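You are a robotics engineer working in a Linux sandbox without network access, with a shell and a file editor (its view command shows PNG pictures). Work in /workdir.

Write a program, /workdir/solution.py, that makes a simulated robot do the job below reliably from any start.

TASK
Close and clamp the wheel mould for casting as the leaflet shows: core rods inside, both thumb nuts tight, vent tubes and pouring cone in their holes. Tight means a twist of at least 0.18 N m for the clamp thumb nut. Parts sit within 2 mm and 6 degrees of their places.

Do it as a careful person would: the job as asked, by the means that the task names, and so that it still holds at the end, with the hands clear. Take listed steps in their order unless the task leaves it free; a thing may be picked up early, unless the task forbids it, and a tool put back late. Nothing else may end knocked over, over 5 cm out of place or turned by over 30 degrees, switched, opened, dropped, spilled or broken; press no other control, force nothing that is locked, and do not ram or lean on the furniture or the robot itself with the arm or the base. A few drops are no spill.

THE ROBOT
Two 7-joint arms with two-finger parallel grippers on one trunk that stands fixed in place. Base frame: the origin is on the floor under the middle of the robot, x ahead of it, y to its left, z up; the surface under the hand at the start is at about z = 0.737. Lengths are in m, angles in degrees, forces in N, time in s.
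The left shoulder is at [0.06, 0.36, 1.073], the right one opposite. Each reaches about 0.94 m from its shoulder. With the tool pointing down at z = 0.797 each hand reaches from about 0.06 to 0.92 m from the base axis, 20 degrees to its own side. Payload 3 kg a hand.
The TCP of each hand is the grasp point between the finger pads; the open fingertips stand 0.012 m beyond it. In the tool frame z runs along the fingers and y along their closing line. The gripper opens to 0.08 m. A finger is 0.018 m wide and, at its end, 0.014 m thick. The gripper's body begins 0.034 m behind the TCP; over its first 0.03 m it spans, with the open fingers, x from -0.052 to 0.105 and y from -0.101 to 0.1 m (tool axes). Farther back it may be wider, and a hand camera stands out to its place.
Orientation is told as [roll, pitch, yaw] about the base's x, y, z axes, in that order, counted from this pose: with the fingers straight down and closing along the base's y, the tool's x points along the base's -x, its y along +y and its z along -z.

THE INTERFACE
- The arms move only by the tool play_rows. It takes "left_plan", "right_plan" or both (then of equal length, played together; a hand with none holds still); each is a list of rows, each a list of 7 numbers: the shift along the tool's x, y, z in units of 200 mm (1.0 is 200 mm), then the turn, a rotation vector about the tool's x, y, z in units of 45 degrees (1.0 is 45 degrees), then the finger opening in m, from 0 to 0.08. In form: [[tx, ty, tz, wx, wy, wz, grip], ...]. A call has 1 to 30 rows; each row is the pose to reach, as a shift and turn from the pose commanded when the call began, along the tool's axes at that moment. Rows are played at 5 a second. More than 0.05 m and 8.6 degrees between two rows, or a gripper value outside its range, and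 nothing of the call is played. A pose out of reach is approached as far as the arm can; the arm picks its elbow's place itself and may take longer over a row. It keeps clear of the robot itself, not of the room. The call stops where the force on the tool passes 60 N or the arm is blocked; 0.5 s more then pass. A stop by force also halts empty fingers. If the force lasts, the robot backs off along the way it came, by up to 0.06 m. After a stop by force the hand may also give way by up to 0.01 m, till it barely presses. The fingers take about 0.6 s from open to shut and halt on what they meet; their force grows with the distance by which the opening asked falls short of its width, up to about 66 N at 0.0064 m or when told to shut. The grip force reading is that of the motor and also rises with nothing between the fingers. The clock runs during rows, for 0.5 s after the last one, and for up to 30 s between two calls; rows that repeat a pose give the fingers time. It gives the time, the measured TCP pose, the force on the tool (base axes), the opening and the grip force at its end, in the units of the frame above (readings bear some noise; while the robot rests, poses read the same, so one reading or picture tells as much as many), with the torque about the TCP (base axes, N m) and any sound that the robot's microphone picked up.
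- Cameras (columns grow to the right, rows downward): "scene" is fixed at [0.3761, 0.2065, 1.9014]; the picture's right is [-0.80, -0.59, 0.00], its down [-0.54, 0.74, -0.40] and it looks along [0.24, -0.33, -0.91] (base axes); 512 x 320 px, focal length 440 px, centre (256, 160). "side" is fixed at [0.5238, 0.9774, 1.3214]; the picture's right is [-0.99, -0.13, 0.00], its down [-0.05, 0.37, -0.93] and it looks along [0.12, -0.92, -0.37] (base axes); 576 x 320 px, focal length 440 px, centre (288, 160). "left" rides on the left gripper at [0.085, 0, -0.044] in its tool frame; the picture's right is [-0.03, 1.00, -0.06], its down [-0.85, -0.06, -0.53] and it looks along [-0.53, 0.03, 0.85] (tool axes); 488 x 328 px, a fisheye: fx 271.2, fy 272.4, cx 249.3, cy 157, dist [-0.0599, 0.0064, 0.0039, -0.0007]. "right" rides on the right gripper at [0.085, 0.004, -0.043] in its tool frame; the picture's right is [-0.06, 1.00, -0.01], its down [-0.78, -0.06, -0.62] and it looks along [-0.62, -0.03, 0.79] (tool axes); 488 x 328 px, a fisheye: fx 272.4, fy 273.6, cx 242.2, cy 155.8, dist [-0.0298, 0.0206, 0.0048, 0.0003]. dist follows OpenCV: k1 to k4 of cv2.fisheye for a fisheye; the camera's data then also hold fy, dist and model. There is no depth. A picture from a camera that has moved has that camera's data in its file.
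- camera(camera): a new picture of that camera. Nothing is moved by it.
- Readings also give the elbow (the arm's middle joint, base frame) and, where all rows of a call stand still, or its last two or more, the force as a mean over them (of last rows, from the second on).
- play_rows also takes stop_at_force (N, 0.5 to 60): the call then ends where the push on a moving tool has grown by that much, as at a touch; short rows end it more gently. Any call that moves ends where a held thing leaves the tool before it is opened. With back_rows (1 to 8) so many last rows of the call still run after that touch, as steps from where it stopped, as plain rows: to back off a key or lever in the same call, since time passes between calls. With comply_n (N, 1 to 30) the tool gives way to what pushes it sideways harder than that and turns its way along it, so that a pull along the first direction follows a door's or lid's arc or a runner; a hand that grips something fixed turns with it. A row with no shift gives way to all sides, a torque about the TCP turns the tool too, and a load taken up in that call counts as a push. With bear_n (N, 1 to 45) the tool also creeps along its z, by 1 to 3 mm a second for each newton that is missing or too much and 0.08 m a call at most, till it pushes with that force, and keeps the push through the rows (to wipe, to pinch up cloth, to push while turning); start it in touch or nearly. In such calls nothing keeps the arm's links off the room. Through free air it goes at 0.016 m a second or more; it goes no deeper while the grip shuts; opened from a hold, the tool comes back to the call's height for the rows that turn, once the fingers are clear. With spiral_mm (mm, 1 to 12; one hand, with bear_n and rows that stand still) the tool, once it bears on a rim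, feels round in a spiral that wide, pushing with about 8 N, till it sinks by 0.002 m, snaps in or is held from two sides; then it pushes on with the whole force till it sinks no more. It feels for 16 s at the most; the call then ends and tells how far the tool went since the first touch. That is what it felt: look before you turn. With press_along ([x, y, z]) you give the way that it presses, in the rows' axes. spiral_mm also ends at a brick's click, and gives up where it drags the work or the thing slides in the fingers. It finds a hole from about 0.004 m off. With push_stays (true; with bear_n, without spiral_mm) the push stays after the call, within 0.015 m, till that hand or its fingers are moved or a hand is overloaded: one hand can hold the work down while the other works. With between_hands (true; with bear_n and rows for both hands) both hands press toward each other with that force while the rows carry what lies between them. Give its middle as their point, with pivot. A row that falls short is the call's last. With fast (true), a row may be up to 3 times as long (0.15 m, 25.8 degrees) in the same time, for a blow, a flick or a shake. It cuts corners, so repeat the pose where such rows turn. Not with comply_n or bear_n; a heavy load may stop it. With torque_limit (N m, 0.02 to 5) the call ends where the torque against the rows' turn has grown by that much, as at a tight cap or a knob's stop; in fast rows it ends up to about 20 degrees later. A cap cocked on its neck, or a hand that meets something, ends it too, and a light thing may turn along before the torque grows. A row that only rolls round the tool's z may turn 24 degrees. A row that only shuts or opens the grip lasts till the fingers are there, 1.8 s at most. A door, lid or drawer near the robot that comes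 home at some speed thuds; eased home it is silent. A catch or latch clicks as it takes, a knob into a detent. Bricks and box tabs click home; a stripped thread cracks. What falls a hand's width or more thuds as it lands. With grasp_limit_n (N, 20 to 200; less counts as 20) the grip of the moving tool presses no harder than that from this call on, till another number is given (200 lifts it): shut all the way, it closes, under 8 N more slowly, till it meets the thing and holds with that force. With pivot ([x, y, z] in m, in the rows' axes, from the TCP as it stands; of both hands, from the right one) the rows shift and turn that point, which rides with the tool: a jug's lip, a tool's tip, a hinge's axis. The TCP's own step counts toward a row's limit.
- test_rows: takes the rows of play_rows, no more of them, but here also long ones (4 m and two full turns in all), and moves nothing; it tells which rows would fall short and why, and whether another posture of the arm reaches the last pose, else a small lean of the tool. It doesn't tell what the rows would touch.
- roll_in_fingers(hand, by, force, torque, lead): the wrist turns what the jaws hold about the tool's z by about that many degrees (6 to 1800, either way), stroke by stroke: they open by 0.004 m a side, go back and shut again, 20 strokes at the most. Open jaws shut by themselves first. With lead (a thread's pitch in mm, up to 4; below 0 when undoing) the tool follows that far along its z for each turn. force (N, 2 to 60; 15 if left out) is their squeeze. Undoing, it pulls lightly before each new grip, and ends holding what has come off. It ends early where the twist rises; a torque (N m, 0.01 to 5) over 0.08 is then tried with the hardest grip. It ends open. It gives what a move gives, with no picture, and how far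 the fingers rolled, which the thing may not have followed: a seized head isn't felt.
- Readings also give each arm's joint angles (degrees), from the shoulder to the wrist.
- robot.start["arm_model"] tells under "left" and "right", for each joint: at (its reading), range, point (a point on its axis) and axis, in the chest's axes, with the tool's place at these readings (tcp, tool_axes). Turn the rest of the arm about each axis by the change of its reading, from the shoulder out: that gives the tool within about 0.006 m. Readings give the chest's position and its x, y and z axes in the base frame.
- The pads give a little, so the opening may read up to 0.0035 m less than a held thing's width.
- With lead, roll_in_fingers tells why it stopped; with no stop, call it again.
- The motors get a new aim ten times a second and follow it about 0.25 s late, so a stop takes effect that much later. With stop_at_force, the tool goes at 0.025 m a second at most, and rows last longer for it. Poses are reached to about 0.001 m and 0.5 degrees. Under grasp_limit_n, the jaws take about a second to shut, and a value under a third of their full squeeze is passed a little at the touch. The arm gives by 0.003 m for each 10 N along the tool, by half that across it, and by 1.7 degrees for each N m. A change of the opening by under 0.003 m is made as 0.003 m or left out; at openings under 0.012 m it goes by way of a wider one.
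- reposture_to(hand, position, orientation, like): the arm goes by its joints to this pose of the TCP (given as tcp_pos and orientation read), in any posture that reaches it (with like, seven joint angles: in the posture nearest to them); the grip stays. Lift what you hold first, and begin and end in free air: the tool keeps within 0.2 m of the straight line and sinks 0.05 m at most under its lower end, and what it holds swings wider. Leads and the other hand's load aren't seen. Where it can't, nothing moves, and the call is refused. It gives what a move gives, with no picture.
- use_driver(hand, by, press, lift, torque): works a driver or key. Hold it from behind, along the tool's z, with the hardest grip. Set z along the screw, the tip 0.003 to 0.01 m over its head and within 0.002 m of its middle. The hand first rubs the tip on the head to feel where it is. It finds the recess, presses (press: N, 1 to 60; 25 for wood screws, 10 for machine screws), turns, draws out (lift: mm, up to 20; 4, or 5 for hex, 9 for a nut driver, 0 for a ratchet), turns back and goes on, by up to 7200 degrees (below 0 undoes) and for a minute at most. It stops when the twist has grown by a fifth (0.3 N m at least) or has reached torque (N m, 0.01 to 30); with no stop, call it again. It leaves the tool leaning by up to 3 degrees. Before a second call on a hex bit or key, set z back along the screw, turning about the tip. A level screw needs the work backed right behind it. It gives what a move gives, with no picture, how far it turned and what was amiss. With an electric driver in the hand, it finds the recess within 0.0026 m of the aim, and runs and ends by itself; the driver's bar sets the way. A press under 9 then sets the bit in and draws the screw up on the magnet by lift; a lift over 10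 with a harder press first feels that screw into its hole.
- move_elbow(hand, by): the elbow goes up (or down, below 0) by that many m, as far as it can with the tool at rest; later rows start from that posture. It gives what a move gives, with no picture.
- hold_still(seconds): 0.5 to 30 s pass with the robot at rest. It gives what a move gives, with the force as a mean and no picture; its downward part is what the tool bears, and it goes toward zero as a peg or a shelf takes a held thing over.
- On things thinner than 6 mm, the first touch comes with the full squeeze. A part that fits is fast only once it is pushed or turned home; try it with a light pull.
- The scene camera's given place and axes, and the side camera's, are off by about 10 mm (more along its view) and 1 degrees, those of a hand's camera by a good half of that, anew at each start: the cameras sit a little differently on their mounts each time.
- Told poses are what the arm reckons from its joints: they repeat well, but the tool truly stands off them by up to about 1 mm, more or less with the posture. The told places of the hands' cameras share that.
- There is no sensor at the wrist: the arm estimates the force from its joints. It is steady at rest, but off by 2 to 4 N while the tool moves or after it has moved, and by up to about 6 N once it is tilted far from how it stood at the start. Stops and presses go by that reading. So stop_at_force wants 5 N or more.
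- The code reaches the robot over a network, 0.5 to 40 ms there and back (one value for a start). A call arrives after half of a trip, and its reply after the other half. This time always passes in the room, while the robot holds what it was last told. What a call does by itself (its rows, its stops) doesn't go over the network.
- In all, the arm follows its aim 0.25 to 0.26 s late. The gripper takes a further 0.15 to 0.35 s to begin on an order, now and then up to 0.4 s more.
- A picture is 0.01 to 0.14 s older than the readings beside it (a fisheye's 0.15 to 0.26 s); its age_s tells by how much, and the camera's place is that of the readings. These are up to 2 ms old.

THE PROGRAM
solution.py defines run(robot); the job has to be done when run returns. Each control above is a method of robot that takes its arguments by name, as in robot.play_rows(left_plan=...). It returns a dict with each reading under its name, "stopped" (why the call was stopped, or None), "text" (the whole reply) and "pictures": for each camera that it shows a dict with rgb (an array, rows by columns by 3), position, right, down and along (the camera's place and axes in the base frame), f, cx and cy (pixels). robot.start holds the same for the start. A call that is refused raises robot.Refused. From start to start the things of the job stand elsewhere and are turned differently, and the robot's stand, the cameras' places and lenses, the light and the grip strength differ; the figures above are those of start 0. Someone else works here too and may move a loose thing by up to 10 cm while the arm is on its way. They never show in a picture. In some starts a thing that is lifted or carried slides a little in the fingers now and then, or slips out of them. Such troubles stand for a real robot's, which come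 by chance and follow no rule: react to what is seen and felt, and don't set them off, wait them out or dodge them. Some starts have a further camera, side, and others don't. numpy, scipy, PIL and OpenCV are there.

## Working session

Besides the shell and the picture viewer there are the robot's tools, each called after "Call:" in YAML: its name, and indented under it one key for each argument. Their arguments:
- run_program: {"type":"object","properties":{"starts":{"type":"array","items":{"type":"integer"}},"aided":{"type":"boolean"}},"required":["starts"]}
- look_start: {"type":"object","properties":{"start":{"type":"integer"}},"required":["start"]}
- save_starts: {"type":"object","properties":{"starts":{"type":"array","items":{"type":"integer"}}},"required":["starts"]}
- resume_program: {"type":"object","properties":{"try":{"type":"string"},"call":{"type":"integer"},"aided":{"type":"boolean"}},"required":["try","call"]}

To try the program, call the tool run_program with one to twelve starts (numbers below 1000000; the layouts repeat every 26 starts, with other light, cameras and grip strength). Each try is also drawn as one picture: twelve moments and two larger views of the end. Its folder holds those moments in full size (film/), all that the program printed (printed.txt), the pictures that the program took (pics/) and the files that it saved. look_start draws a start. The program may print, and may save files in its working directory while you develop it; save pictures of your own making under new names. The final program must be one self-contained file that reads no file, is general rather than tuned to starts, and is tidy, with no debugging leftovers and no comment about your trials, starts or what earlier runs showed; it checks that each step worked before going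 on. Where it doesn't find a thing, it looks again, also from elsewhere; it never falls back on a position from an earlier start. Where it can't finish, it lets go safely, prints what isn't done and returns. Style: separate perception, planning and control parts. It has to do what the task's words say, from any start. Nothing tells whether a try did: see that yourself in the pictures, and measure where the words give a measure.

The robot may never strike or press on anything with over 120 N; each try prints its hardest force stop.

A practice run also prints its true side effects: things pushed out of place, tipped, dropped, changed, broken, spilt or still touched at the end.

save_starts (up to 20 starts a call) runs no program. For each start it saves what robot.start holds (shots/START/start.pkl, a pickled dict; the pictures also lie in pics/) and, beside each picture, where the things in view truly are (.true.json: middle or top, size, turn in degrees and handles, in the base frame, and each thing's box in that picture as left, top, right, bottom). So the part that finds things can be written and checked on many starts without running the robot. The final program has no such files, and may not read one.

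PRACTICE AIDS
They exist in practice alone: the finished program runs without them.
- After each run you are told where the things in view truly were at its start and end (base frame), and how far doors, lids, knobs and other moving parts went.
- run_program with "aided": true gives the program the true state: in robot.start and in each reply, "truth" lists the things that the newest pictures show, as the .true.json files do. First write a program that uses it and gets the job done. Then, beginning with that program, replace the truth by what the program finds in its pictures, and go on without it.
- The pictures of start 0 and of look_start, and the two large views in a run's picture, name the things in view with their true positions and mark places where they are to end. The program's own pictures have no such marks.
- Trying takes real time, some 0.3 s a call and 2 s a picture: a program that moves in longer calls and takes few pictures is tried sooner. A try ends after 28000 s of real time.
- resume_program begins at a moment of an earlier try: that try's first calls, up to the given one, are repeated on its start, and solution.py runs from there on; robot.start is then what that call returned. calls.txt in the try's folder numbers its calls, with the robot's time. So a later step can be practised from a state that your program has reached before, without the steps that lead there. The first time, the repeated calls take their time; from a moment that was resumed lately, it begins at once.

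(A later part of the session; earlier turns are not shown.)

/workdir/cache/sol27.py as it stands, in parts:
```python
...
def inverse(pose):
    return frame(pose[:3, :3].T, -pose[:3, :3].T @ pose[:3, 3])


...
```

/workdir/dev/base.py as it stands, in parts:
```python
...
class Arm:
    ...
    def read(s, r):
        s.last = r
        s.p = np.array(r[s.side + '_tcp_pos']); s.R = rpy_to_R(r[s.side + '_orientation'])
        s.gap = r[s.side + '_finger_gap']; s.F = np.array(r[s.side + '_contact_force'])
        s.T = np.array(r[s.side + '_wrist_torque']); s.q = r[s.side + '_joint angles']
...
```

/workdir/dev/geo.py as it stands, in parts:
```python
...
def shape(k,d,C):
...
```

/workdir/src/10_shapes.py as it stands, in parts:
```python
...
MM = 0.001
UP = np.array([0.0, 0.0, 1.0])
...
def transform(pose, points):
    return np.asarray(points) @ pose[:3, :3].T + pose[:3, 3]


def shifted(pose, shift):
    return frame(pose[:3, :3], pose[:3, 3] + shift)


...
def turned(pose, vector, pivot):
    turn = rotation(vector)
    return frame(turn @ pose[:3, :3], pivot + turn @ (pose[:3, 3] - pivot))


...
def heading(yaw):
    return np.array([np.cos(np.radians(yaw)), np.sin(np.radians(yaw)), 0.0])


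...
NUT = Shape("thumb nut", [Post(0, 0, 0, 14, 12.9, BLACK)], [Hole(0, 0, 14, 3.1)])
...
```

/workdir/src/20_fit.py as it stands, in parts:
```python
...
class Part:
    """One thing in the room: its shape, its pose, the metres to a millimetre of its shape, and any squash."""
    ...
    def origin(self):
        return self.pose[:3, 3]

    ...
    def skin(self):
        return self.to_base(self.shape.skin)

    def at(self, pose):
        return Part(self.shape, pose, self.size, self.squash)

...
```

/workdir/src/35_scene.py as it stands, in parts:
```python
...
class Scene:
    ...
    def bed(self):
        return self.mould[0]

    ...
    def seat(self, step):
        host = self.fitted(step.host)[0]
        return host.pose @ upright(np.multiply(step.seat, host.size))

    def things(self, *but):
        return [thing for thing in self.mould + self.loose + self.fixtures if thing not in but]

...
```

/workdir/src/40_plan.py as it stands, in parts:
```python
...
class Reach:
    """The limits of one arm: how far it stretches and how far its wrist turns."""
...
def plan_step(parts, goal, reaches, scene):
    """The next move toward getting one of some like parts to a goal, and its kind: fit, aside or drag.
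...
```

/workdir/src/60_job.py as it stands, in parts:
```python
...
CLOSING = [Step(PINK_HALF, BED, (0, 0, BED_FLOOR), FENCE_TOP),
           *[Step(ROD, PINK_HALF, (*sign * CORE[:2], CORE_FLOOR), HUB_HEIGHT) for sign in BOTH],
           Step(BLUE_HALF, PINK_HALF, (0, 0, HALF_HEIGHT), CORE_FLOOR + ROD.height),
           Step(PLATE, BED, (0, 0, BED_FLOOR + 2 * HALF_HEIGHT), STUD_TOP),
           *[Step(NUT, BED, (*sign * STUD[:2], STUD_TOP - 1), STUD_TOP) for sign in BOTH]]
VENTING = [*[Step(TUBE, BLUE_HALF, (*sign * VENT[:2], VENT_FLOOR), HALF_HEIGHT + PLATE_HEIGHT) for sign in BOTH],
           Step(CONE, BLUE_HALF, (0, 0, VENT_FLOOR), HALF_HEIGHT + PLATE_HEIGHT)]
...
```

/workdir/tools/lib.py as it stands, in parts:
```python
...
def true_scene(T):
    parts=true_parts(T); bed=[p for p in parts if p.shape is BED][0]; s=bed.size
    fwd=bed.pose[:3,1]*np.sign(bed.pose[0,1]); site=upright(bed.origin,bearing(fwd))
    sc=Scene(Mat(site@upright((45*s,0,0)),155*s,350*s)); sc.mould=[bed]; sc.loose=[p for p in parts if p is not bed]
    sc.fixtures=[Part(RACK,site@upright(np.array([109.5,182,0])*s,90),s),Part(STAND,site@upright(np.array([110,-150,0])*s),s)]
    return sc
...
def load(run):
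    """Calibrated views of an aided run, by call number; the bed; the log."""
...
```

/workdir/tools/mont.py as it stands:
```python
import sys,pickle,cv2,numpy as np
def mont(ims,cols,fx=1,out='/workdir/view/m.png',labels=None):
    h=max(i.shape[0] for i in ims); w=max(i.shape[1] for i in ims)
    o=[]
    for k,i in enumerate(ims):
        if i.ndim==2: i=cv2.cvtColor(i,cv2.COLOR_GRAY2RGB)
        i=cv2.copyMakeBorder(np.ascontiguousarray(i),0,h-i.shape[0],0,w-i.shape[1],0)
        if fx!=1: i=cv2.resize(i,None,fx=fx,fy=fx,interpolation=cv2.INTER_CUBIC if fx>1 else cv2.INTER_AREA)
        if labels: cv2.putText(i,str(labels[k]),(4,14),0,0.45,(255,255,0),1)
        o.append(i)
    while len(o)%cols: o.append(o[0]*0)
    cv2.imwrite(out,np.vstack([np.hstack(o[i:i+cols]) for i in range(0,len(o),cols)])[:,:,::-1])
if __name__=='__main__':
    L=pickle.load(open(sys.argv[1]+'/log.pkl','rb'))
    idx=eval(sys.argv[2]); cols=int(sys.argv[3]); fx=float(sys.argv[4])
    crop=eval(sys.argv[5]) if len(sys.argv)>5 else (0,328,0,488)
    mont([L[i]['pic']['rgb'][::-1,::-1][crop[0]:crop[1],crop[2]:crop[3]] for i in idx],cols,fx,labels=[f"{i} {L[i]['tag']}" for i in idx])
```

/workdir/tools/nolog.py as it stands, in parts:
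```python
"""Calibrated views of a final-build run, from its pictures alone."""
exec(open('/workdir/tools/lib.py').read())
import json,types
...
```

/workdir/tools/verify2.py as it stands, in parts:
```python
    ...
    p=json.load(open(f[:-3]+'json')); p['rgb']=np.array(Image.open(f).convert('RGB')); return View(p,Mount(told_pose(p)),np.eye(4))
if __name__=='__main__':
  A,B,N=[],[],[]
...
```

Call:
run_program:
  starts: [7001,7002,7003,7004,7005,7006,7007,7008,7009,7010,7011,7012]
  aided: false

```text
start 7001: the program ran to its end; ended at 1249 s after 758 calls; force stops 0; side effects: none; picture: runs/035_start7001/film.png
truly, at the start (base frame, m): pink mould half middle [0.657, -0.107, 0.768], turned 68.0 degrees; blue mould half middle [0.642, 0.269, 0.766], turned 87.0 degrees; pressure plate middle [0.716, 0.074, 0.762], turned 80.0 degrees; brass core rod middle [0.719, 0.293, 0.772], turned -4.0 degrees; vent tube middle [0.707, 0.214, 0.784], turned -24.0 degrees; brass core rod middle [0.737, 0.257, 0.774], turned 136.0 degrees; vent tube middle [0.735, 0.171, 0.786], turned -26.0 degrees; pouring cone middle [0.703, 0.18, 0.78], turned 10.0 degrees; clamp thumb nut middle [0.773, -0.1, 0.764], turned -24.0 degrees; clamp thumb nut middle [0.682, -0.261, 0.764], turned 53.0 degrees; clamp bed middle [0.627, 0.063, 0.787], turned -91.0 degrees; teal project board middle [0.67, 0.062, 0.761], turned -91.0 degrees
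truly, at the end (base frame, m): pink mould half middle [0.629, 0.062, 0.778], turned 88.0 degrees; blue mould half middle [0.629, 0.062, 0.793], turned 87.0 degrees; pressure plate middle [0.629, 0.061, 0.806], turned 88.0 degrees; brass core rod middle [0.628, 0.039, 0.785], turned -27.0 degrees; vent tube middle [0.62, 0.088, 0.819], turned -6.0 degrees; brass core rod middle [0.63, 0.085, 0.785], turned 120.0 degrees; vent tube middle [0.638, 0.036, 0.818], turned -87.0 degrees; pouring cone middle [0.629, 0.062, 0.814], turned 0.0 degrees; clamp thumb nut middle [0.626, -0.001, 0.816], turned -59.0 degrees; clamp thumb nut middle [0.631, 0.125, 0.816], turned -118.0 degrees
Setback: the pressure plate is not where it was.
The mould is closed and clamped, with its tubes and cone in.
cpu 68

start 7002: the program ran to its end; ended at 1258 s after 732 calls; force stops 0; side effects: none; picture: runs/035_start7002/film.png
truly, at the start (base frame, m): pink mould half middle [0.603, 0.232, 0.756], turned -126.0 degrees; blue mould half middle [0.699, -0.066, 0.754], turned 140.0 degrees; pressure plate middle [0.79, 0.095, 0.75], turned -90.0 degrees; brass core rod middle [0.726, 0.342, 0.76], turned 77.0 degrees; vent tube middle [0.762, 0.266, 0.774], turned 90.0 degrees; brass core rod middle [0.755, 0.31, 0.762], turned -89.0 degrees; vent tube middle [0.768, 0.223, 0.774], turned -115.0 degrees; pouring cone middle [0.77, -0.024, 0.768], turned -91.0 degrees; clamp thumb nut middle [0.854, -0.086, 0.752], turned -143.0 degrees; clamp thumb nut middle [0.752, -0.196, 0.752], turned 61.0 degrees; clamp bed middle [0.678, 0.098, 0.775], turned -82.0 degrees; teal project board middle [0.721, 0.104, 0.749], turned -82.0 degrees
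truly, at the end (base frame, m): pink mould half middle [0.68, 0.097, 0.766], turned 98.0 degrees; blue mould half middle [0.68, 0.096, 0.781], turned 98.0 degrees; pressure plate middle [0.68, 0.096, 0.794], turned -82.0 degrees; brass core rod middle [0.677, 0.12, 0.773], turned 57.0 degrees; vent tube middle [0.694, 0.072, 0.807], turned 46.0 degrees; brass core rod middle [0.683, 0.074, 0.773], turned -113.0 degrees; vent tube middle [0.666, 0.121, 0.807], turned -150.0 degrees; pouring cone middle [0.68, 0.096, 0.803], turned -47.0 degrees; clamp thumb nut middle [0.671, 0.16, 0.805], turned 61.0 degrees; clamp thumb nut middle [0.689, 0.033, 0.805], turned 17.0 degrees
Setback: the fingers missed the thumb nut.
The mould is closed and clamped, with its tubes and cone in.
cpu 72

start 7003: the program ran to its end; ended at 1177 s after 740 calls; force stops 0; side effects: none; picture: runs/035_start7003/film.png
truly, at the start (base frame, m): pink mould half middle [0.659, 0.113, 0.766], turned 102.0 degrees; blue mould half middle [0.614, -0.202, 0.764], turned -81.0 degrees; pressure plate middle [0.777, -0.073, 0.759], turned 85.0 degrees; brass core rod middle [0.818, 0.156, 0.772], turned -8.0 degrees; vent tube middle [0.8, 0.072, 0.784], turned -45.0 degrees; brass core rod middle [0.794, 0.126, 0.77], turned 105.0 degrees; vent tube middle [0.791, 0.03, 0.784], turned 84.0 degrees; pouring cone middle [0.8, -0.187, 0.777], turned 172.0 degrees; clamp thumb nut middle [0.716, -0.278, 0.762], turned 9.0 degrees; clamp thumb nut middle [0.641, -0.318, 0.762], turned 58.0 degrees; clamp bed middle [0.665, -0.054, 0.784], turned -102.0 degrees; teal project board middle [0.707, -0.063, 0.759], turned -102.0 degrees
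truly, at the end (base frame, m): pink mould half middle [0.666, -0.052, 0.775], turned 77.0 degrees; blue mould half middle [0.667, -0.053, 0.791], turned -103.0 degrees; pressure plate middle [0.666, -0.053, 0.803], turned 77.0 degrees; brass core rod middle [0.672, -0.03, 0.782], turned -28.0 degrees; vent tube middle [0.662, -0.025, 0.816], turned -78.0 degrees; brass core rod middle [0.661, -0.075, 0.782], turned 85.0 degrees; vent tube middle [0.671, -0.08, 0.816], turned 32.0 degrees; pouring cone middle [0.667, -0.053, 0.812], turned -137.0 degrees; clamp thumb nut middle [0.653, -0.114, 0.813], turned 79.0 degrees; clamp thumb nut middle [0.68, 0.009, 0.814], turned 4.0 degrees
The mould is closed and clamped, with its tubes and cone in.
cpu 49

start 7004: the program ran to its end; ended at 1248 s after 750 calls; force stops 0; side effects: none; picture: runs/035_start7004/film.png
truly, at the start (base frame, m): pink mould half middle [0.575, 0.172, 0.762], turned -72.0 degrees; blue mould half middle [0.612, -0.219, 0.76], turned 22.0 degrees; pressure plate middle [0.722, -0.045, 0.755], turned 91.0 degrees; brass core rod middle [0.743, 0.226, 0.766], turned -17.0 degrees; vent tube middle [0.738, 0.116, 0.779], turned -12.0 degrees; vent tube middle [0.735, 0.074, 0.779], turned 48.0 degrees; pouring cone middle [0.638, -0.146, 0.773], turned 19.0 degrees; clamp thumb nut middle [0.779, -0.189, 0.758], turned -170.0 degrees; clamp thumb nut middle [0.773, -0.294, 0.758], turned -106.0 degrees; clamp bed middle [0.622, -0.028, 0.78], turned -94.0 degrees; teal project board middle [0.665, -0.031, 0.755], turned -94.0 degrees
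truly, at the end (base frame, m): pink mould half middle [0.621, -0.029, 0.771], turned -96.0 degrees; blue mould half middle [0.621, -0.029, 0.786], turned 85.0 degrees; pressure plate middle [0.621, -0.03, 0.799], turned 85.0 degrees; vent tube middle [0.612, -0.003, 0.812], turned -49.0 degrees; vent tube middle [0.628, -0.056, 0.812], turned 12.0 degrees; pouring cone middle [0.62, -0.03, 0.807], turned 21.0 degrees; clamp thumb nut middle [0.615, -0.092, 0.809], turned -66.0 degrees; clamp thumb nut middle [0.627, 0.033, 0.809], turned -122.0 degrees
Setback: the blue mould half is not where it was.
The mould is closed and clamped, with its tubes and cone in.
cpu 54

start 7005: the program ran to its end; ended at 1497 s after 842 calls; force stops 0; side effects: none; picture: runs/035_start7005/film.png
truly, at the start (base frame, m): pink mould half middle [0.564, 0.086, 0.762], turned -82.0 degrees; blue mould half middle [0.6, -0.257, 0.761], turned -163.0 degrees; pressure plate middle [0.73, -0.082, 0.756], turned -61.0 degrees; brass core rod middle [0.694, 0.16, 0.766], turned 43.0 degrees; vent tube middle [0.7, 0.07, 0.778], turned 168.0 degrees; brass core rod middle [0.694, 0.107, 0.766], turned -156.0 degrees; vent tube middle [0.721, 0.029, 0.78], turned 156.0 degrees; pouring cone middle [0.725, -0.255, 0.774], turned 170.0 degrees; clamp thumb nut middle [0.785, -0.036, 0.759], turned -105.0 degrees; clamp thumb nut middle [0.683, -0.329, 0.759], turned 70.0 degrees; clamp bed middle [0.62, -0.081, 0.781], turned -89.0 degrees; teal project board middle [0.662, -0.08, 0.755], turned -89.0 degrees
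truly, at the end (base frame, m): pink mould half middle [0.616, -0.081, 0.772], turned -91.0 degrees; blue mould half middle [0.616, -0.081, 0.787], turned -91.0 degrees; pressure plate middle [0.615, -0.082, 0.799], turned -91.0 degrees; brass core rod middle [0.615, -0.104, 0.778], turned 9.0 degrees; vent tube middle [0.606, -0.056, 0.812], turned 129.0 degrees; brass core rod middle [0.616, -0.059, 0.778], turned -166.0 degrees; vent tube middle [0.626, -0.107, 0.812], turned 149.0 degrees; pouring cone middle [0.616, -0.082, 0.807], turned -142.0 degrees; clamp thumb nut middle [0.614, -0.143, 0.809], turned -126.0 degrees; clamp thumb nut middle [0.616, -0.019, 0.809], turned -60.0 degrees
Setback: the pressure plate slipped out of the fingers.
Setback: the pressure plate is not to be seen.
The mould is closed and clamped, with its tubes and cone in.
cpu 145

start 7006: the program ran to its end; ended at 1260 s after 736 calls; force stops 0; side effects: none; picture: runs/035_start7006/film.png
truly, at the start (base frame, m): pink mould half middle [0.653, -0.157, 0.758], turned 23.0 degrees; blue mould half middle [0.684, 0.208, 0.756], turned -70.0 degrees; pressure plate middle [0.757, -0.011, 0.751], turned 83.0 degrees; brass core rod middle [0.782, 0.254, 0.762], turned -150.0 degrees; vent tube middle [0.779, 0.137, 0.776], turned -92.0 degrees; brass core rod middle [0.782, 0.182, 0.764], turned -156.0 degrees; vent tube middle [0.775, 0.093, 0.776], turned -66.0 degrees; pouring cone middle [0.8, -0.239, 0.77], turned 140.0 degrees; clamp thumb nut middle [0.819, 0.072, 0.754], turned -43.0 degrees; clamp thumb nut middle [0.703, -0.332, 0.754], turned -117.0 degrees; clamp bed middle [0.658, -0.012, 0.777], turned -94.0 degrees; teal project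 board middle [0.702, -0.016, 0.75], turned -94.0 degrees
truly, at the end (base frame, m): pink mould half middle [0.657, -0.017, 0.768], turned 84.0 degrees; blue mould half middle [0.657, -0.017, 0.783], turned -96.0 degrees; pressure plate middle [0.657, -0.018, 0.796], turned 84.0 degrees; brass core rod middle [0.654, -0.041, 0.775], turned 179.0 degrees; vent tube middle [0.665, -0.045, 0.81], turned -129.0 degrees; brass core rod middle [0.659, 0.006, 0.775], turned -171.0 degrees; vent tube middle [0.648, 0.01, 0.81], turned -116.0 degrees; pouring cone middle [0.656, -0.017, 0.805], turned -175.0 degrees; clamp thumb nut middle [0.65, -0.083, 0.807], turned 26.0 degrees; clamp thumb nut middle [0.663, 0.047, 0.807], turned 150.0 degrees
Setback: the thumb nut is not where it was.
The mould is closed and clamped, with its tubes and cone in.
cpu 71

start 7007: the program ran to its end; ended at 1153 s after 687 calls; force stops 0; side effects: none; picture: runs/035_start7007/film.png
truly, at the start (base frame, m): pink mould half middle [0.657, -0.003, 0.768], turned -169.0 degrees; blue mould half middle [0.577, 0.346, 0.766], turned 155.0 degrees; pressure plate middle [0.725, 0.136, 0.761], turned -93.0 degrees; brass core rod middle [0.693, 0.379, 0.774], turned -40.0 degrees; vent tube middle [0.702, 0.29, 0.787], turned -97.0 degrees; brass core rod middle [0.697, 0.335, 0.774], turned -59.0 degrees; vent tube middle [0.706, 0.245, 0.787], turned -114.0 degrees; pouring cone middle [0.759, -0.017, 0.78], turned -109.0 degrees; clamp thumb nut middle [0.695, -0.067, 0.764], turned 64.0 degrees; clamp thumb nut middle [0.684, -0.161, 0.764], turned 6.0 degrees; clamp bed middle [0.608, 0.121, 0.788], turned -84.0 degrees; teal project board middle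 [0.653, 0.125, 0.761], turned -84.0 degrees
truly, at the end (base frame, m): pink mould half middle [0.613, 0.121, 0.778], turned -87.0 degrees; blue mould half middle [0.613, 0.12, 0.794], turned 93.0 degrees; pressure plate middle [0.613, 0.12, 0.807], turned -86.0 degrees; vent tube middle [0.626, 0.094, 0.82], turned -136.0 degrees; vent tube middle [0.601, 0.147, 0.821], turned -152.0 degrees; pouring cone middle [0.613, 0.12, 0.816], turned -65.0 degrees; clamp thumb nut middle [0.617, 0.055, 0.818], turned 46.0 degrees; clamp thumb nut middle [0.609, 0.186, 0.818], turned -108.0 degrees
The mould is closed and clamped, with its tubes and cone in.
cpu 48

start 7008: the program ran to its end; ended at 1085 s after 446 calls; force stops 0; side effects: none; picture: runs/035_start7008/film.png
truly, at the start (base frame, m): pink mould half middle [0.667, -0.144, 0.753], turned 75.0 degrees; blue mould half middle [0.677, 0.253, 0.751], turned 95.0 degrees; pressure plate middle [0.772, 0.018, 0.746], turned 87.0 degrees; brass core rod middle [0.779, 0.259, 0.757], turned 153.0 degrees; vent tube middle [0.791, 0.16, 0.771], turned -14.0 degrees; brass core rod middle [0.768, 0.195, 0.757], turned 151.0 degrees; vent tube middle [0.789, 0.117, 0.771], turned 99.0 degrees; pouring cone middle [0.848, -0.174, 0.765], turned -88.0 degrees; clamp thumb nut middle [0.746, -0.111, 0.749], turned 103.0 degrees; clamp thumb nut middle [0.774, -0.324, 0.749], turned 172.0 degrees; clamp bed middle [0.677, 0.011, 0.772], turned -93.0 degrees; teal project board middle [0.721, 0.009, 0.746], turned -93.0 degrees
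truly, at the end (base frame, m): pink mould half middle [0.677, 0.011, 0.763], turned 87.0 degrees; blue mould half middle [0.677, 0.012, 0.778], turned 87.0 degrees; pressure plate middle [0.824, -0.017, 0.746], turned 91.0 degrees; brass core rod middle [0.678, 0.035, 0.77], turned 135.0 degrees; vent tube middle [0.791, 0.16, 0.771], turned -14.0 degrees; brass core rod middle [0.676, -0.012, 0.77], turned 134.0 degrees; vent tube middle [0.789, 0.117, 0.771], turned 99.0 degrees; pouring cone middle [0.848, -0.174, 0.765], turned -88.0 degrees; clamp thumb nut middle [0.746, -0.111, 0.749], turned 103.0 degrees; clamp thumb nut middle [0.774, -0.324, 0.749], turned 172.0 degrees
Setback: the pressure plate is not where it was.
Setback: there is no room to take the pressure plate.
Setback: there is no room to take the pressure plate.
Setback: there is no room to take the pressure plate.
Setback: there is no room to take the pressure plate.
Setback: there is no room to take the pressure plate.
Setback: there is no room to take the pressure plate.
Not done: find the parts, fit the pressure plate, fit the thumb nut, run the thumb nut down, fit the thumb nut, run the thumb nut down, tighten both thumb nuts, fit the vent tube, fit the vent tube, fit the pouring cone, check the finished mould.
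cpu 413

start 7009: the program ran to its end; ended at 1134 s after 697 calls; force stops 0; side effects: none; picture: runs/035_start7009/film.png
truly, at the start (base frame, m): pink mould half middle [0.691, 0.133, 0.767], turned -162.0 degrees; blue mould half middle [0.639, -0.219, 0.765], turned -8.0 degrees; pressure plate middle [0.753, -0.077, 0.76], turned -91.0 degrees; brass core rod middle [0.772, 0.159, 0.771], turned -70.0 degrees; vent tube middle [0.787, 0.082, 0.784], turned 42.0 degrees; brass core rod middle [0.793, 0.123, 0.772], turned 136.0 degrees; vent tube middle [0.78, 0.041, 0.784], turned -95.0 degrees; pouring cone middle [0.797, -0.19, 0.778], turned -47.0 degrees; clamp thumb nut middle [0.717, -0.251, 0.763], turned 138.0 degrees; clamp thumb nut middle [0.663, -0.289, 0.763], turned 10.0 degrees; clamp bed middle [0.662, -0.049, 0.785], turned -99.0 degrees; teal project board middle [0.704, -0.056, 0.76], turned -99.0 degrees; mould leaflet middle [0.973, -0.086, 0.881], turned -101.0 degrees
truly, at the end (base frame, m): pink mould half middle [0.665, -0.049, 0.776], turned 81.0 degrees; blue mould half middle [0.664, -0.05, 0.791], turned 81.0 degrees; pressure plate middle [0.664, -0.05, 0.803], turned -99.0 degrees; brass core rod middle [0.661, -0.072, 0.783], turned -114.0 degrees; vent tube middle [0.658, -0.024, 0.816], turned 11.0 degrees; brass core rod middle [0.668, -0.027, 0.783], turned 126.0 degrees; vent tube middle [0.67, -0.076, 0.816], turned -131.0 degrees; pouring cone middle [0.664, -0.05, 0.811], turned 3.0 degrees; clamp thumb nut middle [0.655, -0.11, 0.813], turned -8.0 degrees; clamp thumb nut middle [0.674, 0.012, 0.813], turned 117.0 degrees
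The mould is closed and clamped, with its tubes and cone in.
cpu 44

start 7010: the program ran to its end; ended at 1187 s after 715 calls; force stops 0; side effects: none; picture: runs/035_start7010/film.png
truly, at the start (base frame, m): pink mould half middle [0.57, -0.203, 0.75], turned 169.0 degrees; blue mould half middle [0.643, 0.152, 0.749], turned 115.0 degrees; pressure plate middle [0.725, -0.079, 0.744], turned 98.0 degrees; brass core rod middle [0.755, 0.145, 0.754], turned 15.0 degrees; vent tube middle [0.729, 0.07, 0.768], turned -5.0 degrees; vent tube middle [0.725, 0.029, 0.768], turned 170.0 degrees; pouring cone middle [0.729, -0.238, 0.762], turned 153.0 degrees; clamp thumb nut middle [0.753, -0.176, 0.747], turned -16.0 degrees; clamp thumb nut middle [0.735, -0.325, 0.747], turned -71.0 degrees; clamp bed middle [0.612, -0.066, 0.768], turned -96.0 degrees; teal project board middle [0.654, -0.071, 0.744], turned -96.0 degrees
truly, at the end (base frame, m): pink mould half middle [0.612, -0.071, 0.76], turned -98.0 degrees; blue mould half middle [0.613, -0.071, 0.774], turned 82.0 degrees; pressure plate middle [0.612, -0.071, 0.786], turned 82.0 degrees; brass core rod middle [0.615, -0.049, 0.766], turned -8.0 degrees; vent tube middle [0.619, -0.098, 0.799], turned -46.0 degrees; vent tube middle [0.606, -0.045, 0.799], turned 122.0 degrees; pouring cone middle [0.613, -0.072, 0.795], turned -162.0 degrees; clamp thumb nut middle [0.603, -0.131, 0.797], turned 41.0 degrees; clamp thumb nut middle [0.621, -0.01, 0.797], turned -136.0 degrees
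The mould is closed and clamped, with its tubes and cone in.
cpu 51

start 7011: the program ran to its end; ended at 1083 s after 671 calls; force stops 0; side effects: none; picture: runs/035_start7011/film.png
truly, at the start (base frame, m): pink mould half middle [0.589, 0.152, 0.769], turned 73.0 degrees; blue mould half middle [0.618, -0.226, 0.767], turned 47.0 degrees; pressure plate middle [0.729, -0.073, 0.763], turned 119.0 degrees; brass core rod middle [0.712, 0.184, 0.775], turned -30.0 degrees; vent tube middle [0.691, 0.085, 0.786], turned 137.0 degrees; brass core rod middle [0.686, 0.15, 0.773], turned 161.0 degrees; vent tube middle [0.725, 0.028, 0.786], turned -159.0 degrees; pouring cone middle [0.769, 0.035, 0.781], turned -85.0 degrees; clamp thumb nut middle [0.78, -0.204, 0.765], turned 72.0 degrees; clamp thumb nut middle [0.666, -0.374, 0.765], turned -85.0 degrees; clamp bed middle [0.61, -0.067, 0.789], turned -88.0 degrees; teal project board middle [0.655, -0.066, 0.762], turned -88.0 degrees
truly, at the end (base frame, m): pink mould half middle [0.603, -0.068, 0.779], turned 91.0 degrees; blue mould half middle [0.604, -0.068, 0.795], turned 91.0 degrees; pressure plate middle [0.604, -0.069, 0.808], turned 91.0 degrees; brass core rod middle [0.603, -0.044, 0.786], turned -48.0 degrees; vent tube middle [0.592, -0.042, 0.821], turned 108.0 degrees; brass core rod middle [0.604, -0.092, 0.786], turned 137.0 degrees; vent tube middle [0.615, -0.095, 0.821], turned 156.0 degrees; pouring cone middle [0.603, -0.068, 0.817], turned -107.0 degrees; clamp thumb nut middle [0.605, -0.134, 0.819], turned -80.0 degrees; clamp thumb nut middle [0.603, -0.003, 0.819], turned -14.0 degrees
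The mould is closed and clamped, with its tubes and cone in.
cpu 45

start 7012: the program ran to its end; ended at 1345 s after 780 calls; force stops 0; side effects: none; picture: runs/035_start7012/film.png
truly, at the start (base frame, m): pink mould half middle [0.683, -0.166, 0.755], turned 34.0 degrees; blue mould half middle [0.578, 0.147, 0.753], turned -63.0 degrees; pressure plate middle [0.79, -0.021, 0.749], turned 102.0 degrees; brass core rod middle [0.712, 0.235, 0.759], turned 173.0 degrees; vent tube middle [0.751, 0.147, 0.773], turned -72.0 degrees; brass core rod middle [0.744, 0.19, 0.761], turned 119.0 degrees; vent tube middle [0.758, 0.103, 0.773], turned -160.0 degrees; pouring cone middle [0.865, -0.114, 0.767], turned -130.0 degrees; clamp thumb nut middle [0.845, -0.215, 0.751], turned 13.0 degrees; clamp thumb nut middle [0.816, -0.266, 0.751], turned -121.0 degrees; clamp bed middle [0.671, -0.025, 0.774], turned -80.0 degrees; teal project board middle [0.715, -0.018, 0.748], turned -80.0 degrees
truly, at the end (base frame, m): pink mould half middle [0.672, -0.025, 0.765], turned 96.0 degrees; blue mould half middle [0.672, -0.025, 0.781], turned -84.0 degrees; pressure plate middle [0.672, -0.026, 0.793], turned 96.0 degrees; brass core rod middle [0.675, -0.048, 0.772], turned 141.0 degrees; vent tube middle [0.686, -0.05, 0.806], turned -108.0 degrees; brass core rod middle [0.669, -0.002, 0.772], turned 111.0 degrees; vent tube middle [0.659, 0.0, 0.806], turned 164.0 degrees; pouring cone middle [0.672, -0.025, 0.802], turned -72.0 degrees; clamp thumb nut middle [0.679, -0.089, 0.804], turned -103.0 degrees; clamp thumb nut middle [0.665, 0.039, 0.804], turned 3.0 degrees
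Setback: the mould is not where it was.
Setback: the blue mould half is not where it was.
The mould is closed and clamped, with its tubes and cone in.
cpu 71
```

View /workdir/runs/035_start7008/film.png

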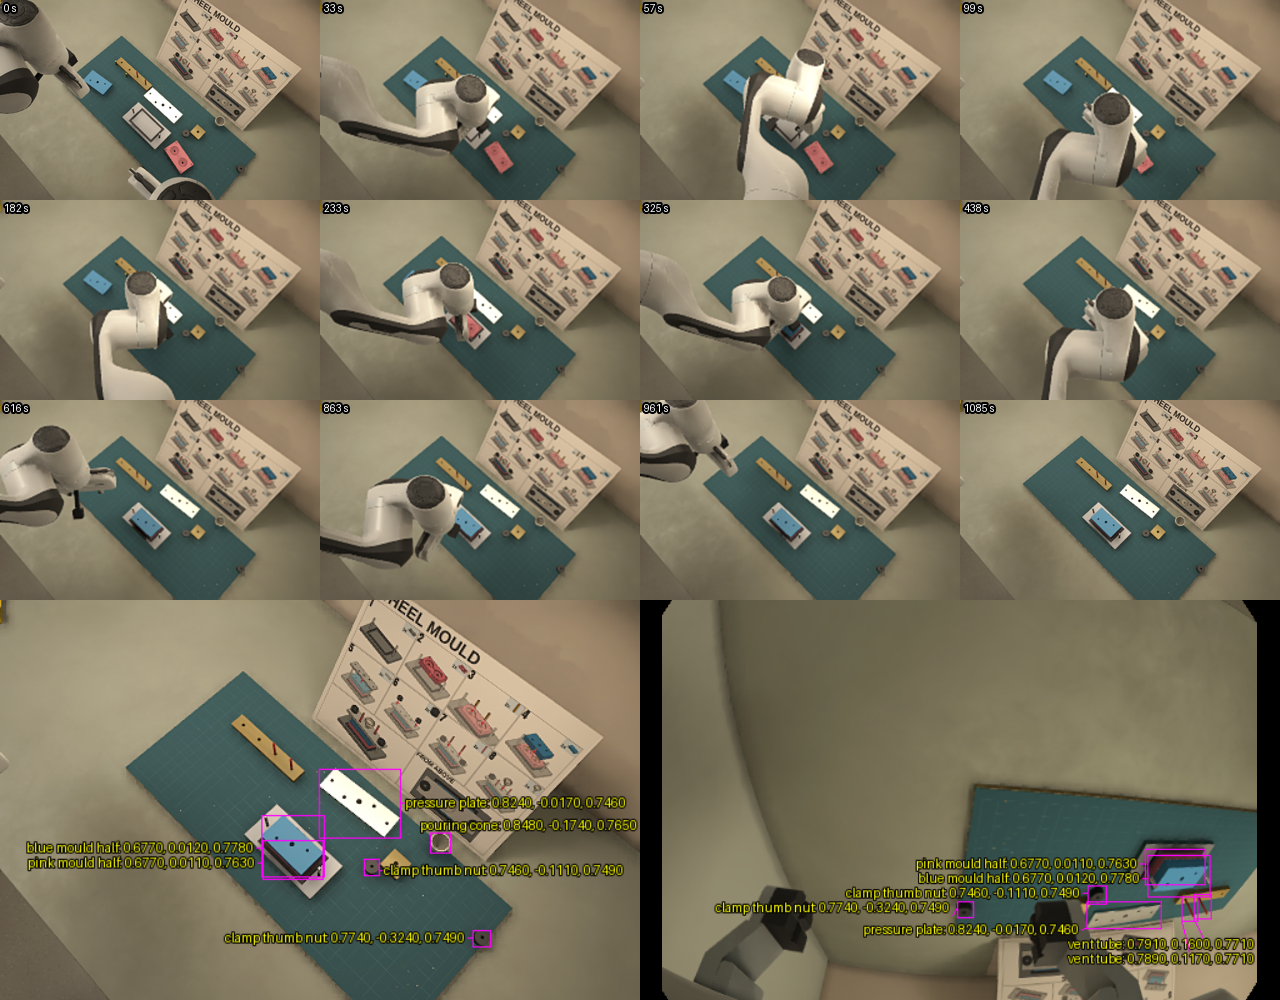

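```bash
cd /workdir; for s in 7002 7012 7005; do echo "#### $s"; grep -v -e move_elbow -e 'guess [^p]' runs/035_start$s/notes.txt | grep -B5 -A7 SETBACK | cut -c1-230 | head -60; done; grep survey runs/035_start7008/notes.txt | cut -c1-120
```

```text
#### 7002
[215 t=383] ===== thumb nut thumb nut fit left 1.6 [  0.   0. -55.] [ -0.   0. -30.]
[220 t=394]   mould 0.94 clam @678.7,97.4,745.9 pink @679.1,97.2,755.7 blue @679.2,96.6,773.3 pres @679.6,97.1,790.6
[224 t=400]   located 0.97 @662.6,-57.1,746.4 [-0.41 -1.21  0.73]
[227 t=404]   hover 0.95 @662.7,-57.1,746.3
[229 t=407]   reached 0.0 [-0.8  0.1  0.6]
[232 t=410] SETBACK the fingers missed the thumb nut
[251 t=449]   guess pouring cone 0.821 @769.7,-24.5,746.3
[251 t=449] survey 7 7  nut @633.2,-137.6,746.4  nut @751.5,-196.7,746.4 cone @769.7,-24.5,746.3 tube @767.6,222.7,747.4 tube @761.3,265.8,747.4
[251 t=449] ===== thumb nut thumb nut fit left 1.1 [  0.   0. -55.] [ -0.   0. -30.]
[257 t=483]   mould 0.97 clam @678.7,97.5,745.9 pink @679.1,97.1,755.6 blue @679.2,96.4,773.2 pres @679.7,97.0,790.4
[261 t=489]   located 0.95 @632.9,-137.2,746.3 [-0.28  0.35 -0.07]
[264 t=493]   hover 0.96 @633.1,-137.2,746.2
[266 t=497]   reached 0.0 [-1.8  0.4  0.5]
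#### 7012
[62 t=137]   located 0.94 @682.5,-165.3,744.5 [-0.   -0.08 -0.18]
[65 t=141]   hover 0.8 @682.5,-165.4,744.5
[67 t=144]   reached 0.0 [-0.3 -2.1 -0.6]
[70 t=148]   gripped @682.4,-165.4,744.6 51.1 52.7 16.3 [-0.4 -2.2 -0.7]
[73 t=154]   in hand 0.8 [-0.24  0.5   0.24] [-0.04 -0.08  0.04] @670.4,-24.9,773.8 51.1 mould 0.24
[73 t=154] SETBACK the mould is not where it was
[75 t=160]   in hand 0.81 [-0.03 -0.05 -0.11] [-0.14  0.29 -0.2 ] @692.0,-202.3,758.8 51.1 mould 0.89
[77 t=164]     down [ 0.47 -0.18  0.66] [-0.8 -1.1 -0.5]
[97 t=206]   guess pink mould half 0.948 @692.8,-200.8,744.5
[97 t=206]   guess pressure plate 0.991 @789.7,-20.7,744.7
[97 t=206]   guess pouring cone 0.8 @864.3,-113.5,745.0
[97 t=206] survey 12 12 half @578.0,147.5,744.8 half @692.8,-200.8,744.5 late @789.7,-20.7,744.7  nut @844.9,-214.9,744.9  nut @815.4,-265.5,744.9 cone @864.3,-113.5,745.0 tube @758.1,103.4,746.0 tube @750.9,146.7,746.0  rod @743.
[97 t=206] ===== pink mould half pink mould half fit right 2.5 [-0. -0. 10.] [  0.   0. 100.]
--
[184 t=359]   mould 0.89 clam @671.3,-24.5,744.2 pink @671.3,-24.3,754.3
[184 t=359]   result 0.88 [-0.87 -0.11 -0.76] 0.1 @666.9,-1.3,756.2
[184 t=359]   result 0.87 [ 0.43  0.21 -0.39] 0.0 @675.4,-47.1,756.6
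[188 t=364]   located 0.47 @578.1,147.3,744.5 [ 0.17 -0.23 -0.3 ]
[191 t=368]   hover 0.01 @578.1,147.3,744.5
[191 t=368] SETBACK the blue mould half is not where it was
[210 t=406]   guess pressure plate 0.991 @789.8,-20.8,744.6
[210 t=406]   guess pouring cone 0.772 @864.4,-113.6,744.9
[210 t=406] survey 9 9 half @670.3,174.1,744.8 late @789.8,-20.8,744.6  nut @845.1,-215.0,744.8  nut @815.5,-265.6,744.7 cone @864.4,-113.6,744.9 tube @758.2,103.4,746.0 tube @750.9,146.7,746.0
[210 t=406] ===== blue mould half blue mould half fit left 1.3 [  0.  -0. -72.] [  0.   0. -80.]
[215 t=425]   mould 0.91 clam @671.4,-24.5,744.1 pink @671.4,-24.3,754.2
[215 t=425]   result 0.88 [-0.75 -0.1  -0.93] 0.0 @667.0,-1.3,755.9
[215 t=425]   result 0.79 [ 0.26 -0.06 -0.58] 0.1 @675.3,-47.4,756.4
#### 7005
[193 t=343]   located 0.98 @729.9,-82.0,752.6 [0.21 0.04 0.41]
[196 t=348]   hover 0.97 @729.9,-82.1,752.5
[198 t=351]   reached 0.0 [-0.8 -1.6 -0.8]
[201 t=354]   gripped @729.8,-82.1,752.4 44.6 45.3 39.6 [-0.7 -1.5 -1.1]
   [203] ! play_rows stopped in row 8 (right hand): the held thing left the tool; 
[203 t=358] SETBACK the pressure plate slipped out of the fingers
[223 t=398]   guess pressure plate 0.372 @827.3,-122.2,749.3
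[223 t=398]   guess pressure plate 0.353 @827.2,-98.7,749.3
[223 t=398]   guess pressure plate 0.326 @827.8,-145.5,749.1
[223 t=398]   guess pressure plate 0.115 @725.2,-253.7,788.2
[223 t=398]   guess pressure plate 0.439 @626.4,-109.9,806.6
[223 t=398]   guess pressure plate 0.122 @630.5,-31.1,803.1
[223 t=398]   guess pressure plate 0.167 @633.9,-165.6,791.0
--
[252 t=497]   guess pressure plate 0.364 @628.9,-83.2,810.8
[252 t=497]   guess pressure plate 0.29 @632.1,-106.3,815.0
[252 t=497]   guess pressure plate 0.217 @627.1,-61.3,812.8
[252 t=497]   guess pouring cone 0.73 @724.6,-255.7,752.5
[252 t=497] survey 7 8  nut @785.4,-36.7,752.5  nut @682.8,-329.8,752.8 cone @724.6,-255.7,752.5 tube @721.6,28.0,753.6 tube @700.7,69.6,751.7
[252 t=497] SETBACK the pressure plate is not to be seen
[301 t=625]   guess pressure plate 0.408 @826.0,-119.3,750.7
[301 t=625]   guess pressure plate 0.368 @825.8,-94.8,750.6
[301 t=625]   guess pressure plate 0.363 @826.4,-142.7,750.5
[301 t=625]   guess pressure plate 0.124 @725.7,-253.4,787.1
[301 t=625]   guess pressure plate 0.918 @625.4,-83.0,806.8
[301 t=625]   guess pouring cone 0.72 @724.8,-255.7,752.6
[301 t=625] survey 8 8 late @625.4,-83.0,806.8  nut @785.4,-36.6,752.5  nut @683.0,-329.7,752.4 cone @724.8,-255.7,752.6 tube @721.3,28.0,753.6 tube @700.5,69.6,751.7
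[55 t=111] survey 12 12 half @676.8,253.2,742.9 half @666.5,-144.5,742.9 late @771.9,17.5,742.9  nut @745.3,-111.4,743.3
[205 t=382] survey 8 8 late @824.1,-16.7,742.8  nut @745.2,-111.2,743.2  nut @773.8,-323.8,743.6 cone @847.5,-174.2,743.
[255 t=522] survey 8 8 late @824.0,-16.8,742.7  nut @773.8,-324.0,743.5  nut @745.3,-111.2,743.0 cone @847.2,-174.2,743.
[303 t=650] survey 8 8 late @824.0,-16.8,742.7  nut @773.9,-323.9,743.3  nut @745.3,-111.3,743.1 cone @847.3,-174.0,743.
[348 t=786] survey 8 8 late @824.0,-16.8,742.7  nut @773.8,-324.0,743.5  nut @745.3,-111.2,743.0 cone @847.2,-174.2,743.
[394 t=912] survey 8 8 late @824.0,-16.8,742.7  nut @773.8,-323.9,743.3  nut @745.2,-111.3,743.2 cone @847.3,-173.8,743.
[442 t=1050] survey 8 8 late @824.1,-16.8,742.6  nut @773.9,-324.1,743.3  nut @745.3,-111.2,742.9 cone @847.1,-174.2,743
```

```bash
cd /workdir && cat > tools/mc.py <<'E'
"""Planning Monte Carlo: one part is moved by 4-10 cm. args: seed count [shape names]"""
exec(open('/workdir/tools/lib.py').read())
import json
def layout(n):
    T=[]
    for f in glob.glob(f'/workdir/shots/{n}/pics/*.true.json'):
        j=json.load(open(f)); j=j['things'] if isinstance(j,dict) else j
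        for t in j:
            if not any(o['name']==t['name'] and np.linalg.norm(np.subtract(o['centre'],t['centre']))<.004 for o in T): T.append(t)
    st=pickle.load(open(f'/workdir/shots/{n}/start.pkl','rb'))
    return T,{s:Reach(st,s) for s in('left','right')}
LAY={n:layout(n) for n in range(26)}
STEPS=CLOSING+VENTING
def case(seed,idx=(0,3,4,4,5,9,1,7)):
    rng=np.random.default_rng(seed); n=int(rng.integers(26)); T,reaches=LAY[n]; sc=true_scene(T); k=int(rng.choice(idx))
    for st in STEPS[:k]:
        c=[p for p in sc.loose if p.shape is st.shape]
        if c: sc.loose.remove(c[0])
        p=Part(st.shape,sc.seat(st),sc.bed.size); sc.mould.append(p)
        if st.shape is NUT: p.pose=shifted(p.pose,-.006*UP)
    st=STEPS[k]; c=[p for p in sc.loose if p.shape is st.shape]; p=c[rng.integers(len(c))]; tree=KDTree(np.vstack([t.skin() for t in sc.things(p)])[:,:2])
    for _ in range(300):
        q=p.at(shifted(turned(p.pose,rng.uniform(-20,20)*UP,p.origin),rng.uniform(.04,.1)*heading(rng.uniform(0,360))))
        loc=np.abs(transform(inverse(sc.mat.pose),q.skin()))
        if loc[:,0].max()<sc.mat.half_depth+.003 and loc[:,1].max()<sc.mat.half_length and tree.query(q.skin()[:,:2])[0].min()>.004: p.pose=q.pose; break
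    return n,sc,st,p,reaches
def solve(sc,st,p,reaches):
    kinds=[]
    for _ in range(12):
        try: kind,m=plan_step([p],sc.seat(st),reaches,sc)
        except Setback: return kinds+['STUCK']
        kinds.append(kind+('' if m.part is p else ':'+m.part.shape.name[-4:])+'%.0f'%m.cost)
        if kind=='fit': return kinds
        m.part.pose=m.goal
    return kinds+['STUCK-LOOP']
if __name__=='__main__' and len(sys.argv)>2:
    for seed in (range(int(sys.argv[1]),int(sys.argv[2])) if sys.argv[1]!='only' else map(int,sys.argv[2:])):
        n,sc,st,p,reaches=case(seed); o=p.origin.copy(); t=time.process_time(); k=solve(sc,st,p,reaches)
        print(seed,n,st.shape.name.replace(' ','_'),(o[:2]/MM).round(),(transform(inverse(sc.mat.pose),o)[:2]/MM).round(),' '.join(k),'%.0fs'%(time.process_time()-t),flush=True)
E
(timeout 560 python3 tools/mc.py 0 400 > /tmp/a.txt & timeout 560 python3 tools/mc.py 400 800 > /tmp/b.txt; wait); cat /tmp/a.txt /tmp/b.txt > /tmp/mc0.txt; wc -l /tmp/mc0.txt; grep -e STUCK -e drag -e aside /tmp/mc0.txt
```

```text
354 /tmp/mc0.txt
8 18 pressure_plate [744. -15.] [30. -3.] drag1 fit3 11s
12 15 pressure_plate [810. -32.] [101.  40.] STUCK 3s
18 23 pressure_plate [815. -57.] [91. -9.] STUCK 1s
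19 15 pressure_plate [795. -59.] [91. 11.] drag3 drag1 fit3 7s
22 20 pressure_plate [767. 102.] [99. 46.] drag1 drag1 drag1 drag1 drag1 drag1 drag1 drag1 drag1 drag1 drag1 drag1 STUCK-LOOP 61s
24 9 pressure_plate [ 734. -111.] [ 36. -42.] drag1 fit5 11s
26 22 pressure_plate [ 712. -131.] [ 33. -36.] drag0 fit2 12s
35 2 pressure_plate [716.  31.] [ 33. -32.] drag1 fit2 13s
402 18 pressure_plate [813.  14.] [103.  13.] STUCK 2s
404 24 pressure_plate [767. -45.] [129. -32.] drag1 drag1 fit7 9s
414 25 pressure_plate [843. -45.] [92. 20.] STUCK 2s
418 13 pressure_plate [691.  90.] [ 34. -39.] drag0 fit3 14s
442 14 pressure_plate [816. -26.] [ 97. -29.] STUCK 1s
450 0 pressure_plate [ 738. -236.] [ 24. -82.] drag0 fit7 8s
451 19 pressure_plate [794. -44.] [107.  15.] STUCK 2s
455 18 pressure_plate [749. -34.] [ 31. -22.] drag1 fit3 10s
456 9 pressure_plate [814. -90.] [110.  -5.] STUCK 2s
457 7 pressure_plate [774.  39.] [104. -22.] drag1 fit6 5s
464 3 thumb_nut [790.  37.] [131. -41.] aside3 fit1 4s
478 5 pressure_plate [833.   3.] [117.  64.] STUCK 0s
479 18 pressure_plate [810.  14.] [100.  14.] STUCK 1s
485 24 thumb_nut [776.  19.] [137.  32.] aside3 fit1 5s
497 4 pressure_plate [840. 105.] [102.  41.] STUCK 1s
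503 6 pressure_plate [758.  -5.] [114. -26.] drag1 drag1 fit3 10s
506 15 pressure_plate [793. -89.] [ 94. -19.] drag1 fit2 4s
507 18 pressure_plate [815.  65.] [114.  64.] STUCK 1s
513 25 pressure_plate [840.  18.] [101.  83.] STUCK 0s
520 7 pressure_plate [697.  23.] [ 28. -39.] drag0 fit5 16s
534 18 pressure_plate [811.  27.] [103.  27.] STUCK 1s
538 3 thumb_nut [782.  30.] [123. -48.] aside3 fit1 3s
540 8 pressure_plate [832.  92.] [108. -27.] STUCK 1s
543 20 pressure_plate [790.  89.] [122.  34.] drag1 drag1 drag1 drag1 drag1 drag1 drag1 drag1 drag1 drag1 drag1 drag1 STUCK-LOOP 43s
544 5 pressure_plate [ 751. -103.] [ 33. -41.] drag1 fit5 13s
550 25 pressure_plate [868. -69.] [111.  -9.] STUCK 0s
560 21 pressure_plate [819. -14.] [123.  64.] STUCK 1s
579 24 pressure_plate [756. -56.] [117. -43.] drag1 drag1 fit5 11s
585 3 pressure_plate [770. 129.] [111.  51.] drag1 drag1 drag1 drag1 drag1 drag1 drag1 drag1 drag1 drag1 drag1 drag1 STUCK-LOOP 83s
587 24 pressure_plate [737. -24.] [ 98. -11.] drag1 drag1 fit6 14s
591 0 pressure_plate [ 811. -209.] [ 92. -43.] drag1 drag1 fit2 8s
602 5 pressure_plate [829.  -5.] [113.  56.] STUCK 0s
604 5 blue_mould_half [ 667. -177.] [ -52. -113.] drag0 fit8 12s
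616 10 pressure_plate [755. -76.] [ 94. -38.] drag1 drag1 fit3 16s
625 9 pressure_plate [ 732. -108.] [ 34. -39.] drag1 fit2 6s
626 21 pressure_plate [811.   8.] [113.  85.] STUCK 1s
636 5 pressure_plate [748. -95.] [ 31. -32.] drag1 fit2 11s
638 22 pressure_plate [ 774. -136.] [ 94. -30.] drag1 fit3 7s
646 15 pressure_plate [796. -71.] [93. -1.] drag1 fit3 3s
650 25 pressure_plate [851. -43.] [100.  20.] STUCK 0s
653 4 pressure_plate [838.  34.] [ 92. -30.] STUCK 1s
654 8 pressure_plate [834.  72.] [108. -47.] STUCK 1s
655 5 pressure_plate [746. -91.] [ 29. -28.] drag1 fit3 12s
660 10 pressure_plate [773. -42.] [109.  -3.] drag1 drag1 drag1 drag1 drag1 drag1 drag1 drag1 drag1 drag1 drag1 drag1 STUCK-LOOP 57s
665 22 pressure_plate [ 770. -147.] [ 92. -41.] drag1 fit2 5s
668 15 pressure_plate [795. -96.] [ 97. -25.] drag1 fit11 4s
671 7 pressure_plate [766.  69.] [96.  8.] drag1 drag1 fit3 11s
674 17 pressure_plate [ 767. -100.] [111. -39.] drag1 fit9 8s
676 0 pressure_plate [ 848. -146.] [119.  24.] STUCK 1s
678 16 pressure_plate [767. -37.] [109.  45.] drag1 drag1 drag1 drag1 drag1 STUCK 19s
679 16 pressure_plate [759. -53.] [103.  28.] drag1 drag1 drag1 STUCK 14s
703 25 pressure_plate [846.   5.] [104.  68.] STUCK 0s
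705 5 pressure_plate [831.  -3.] [115.  58.] STUCK 0s
708 10 pressure_plate [774.  11.] [106.  49.] STUCK 4sTraceback (most recent call last):
  File "/workdir/tools/mc.py", line 38, in <module>
    n,sc,st,p,reaches=case(seed); o=p.origin.copy(); t=time.process_time(); k=solve(sc,st,p,reaches)
                      ~~~~^^^^^^
  File "/workdir/tools/mc.py", line 21, in case
    st=STEPS[k]; c=[p for p in sc.loose if p.shape is st.shape]; p=c[rng.integers(len(c))]; tree=KDTree(np.vstack([t.skin() for t in sc.things(p)])[:,:2])
                                                                     ~~~~~~~~~~~~^^^^^^^^
  File "numpy/random/_generator.pyx", line 677, in numpy.random._generator.Generator.integers
  File "numpy/random/_bounded_integers.pyx", line 1334, in numpy.random._bounded_integers._rand_int64
ValueError: high <= 0
```

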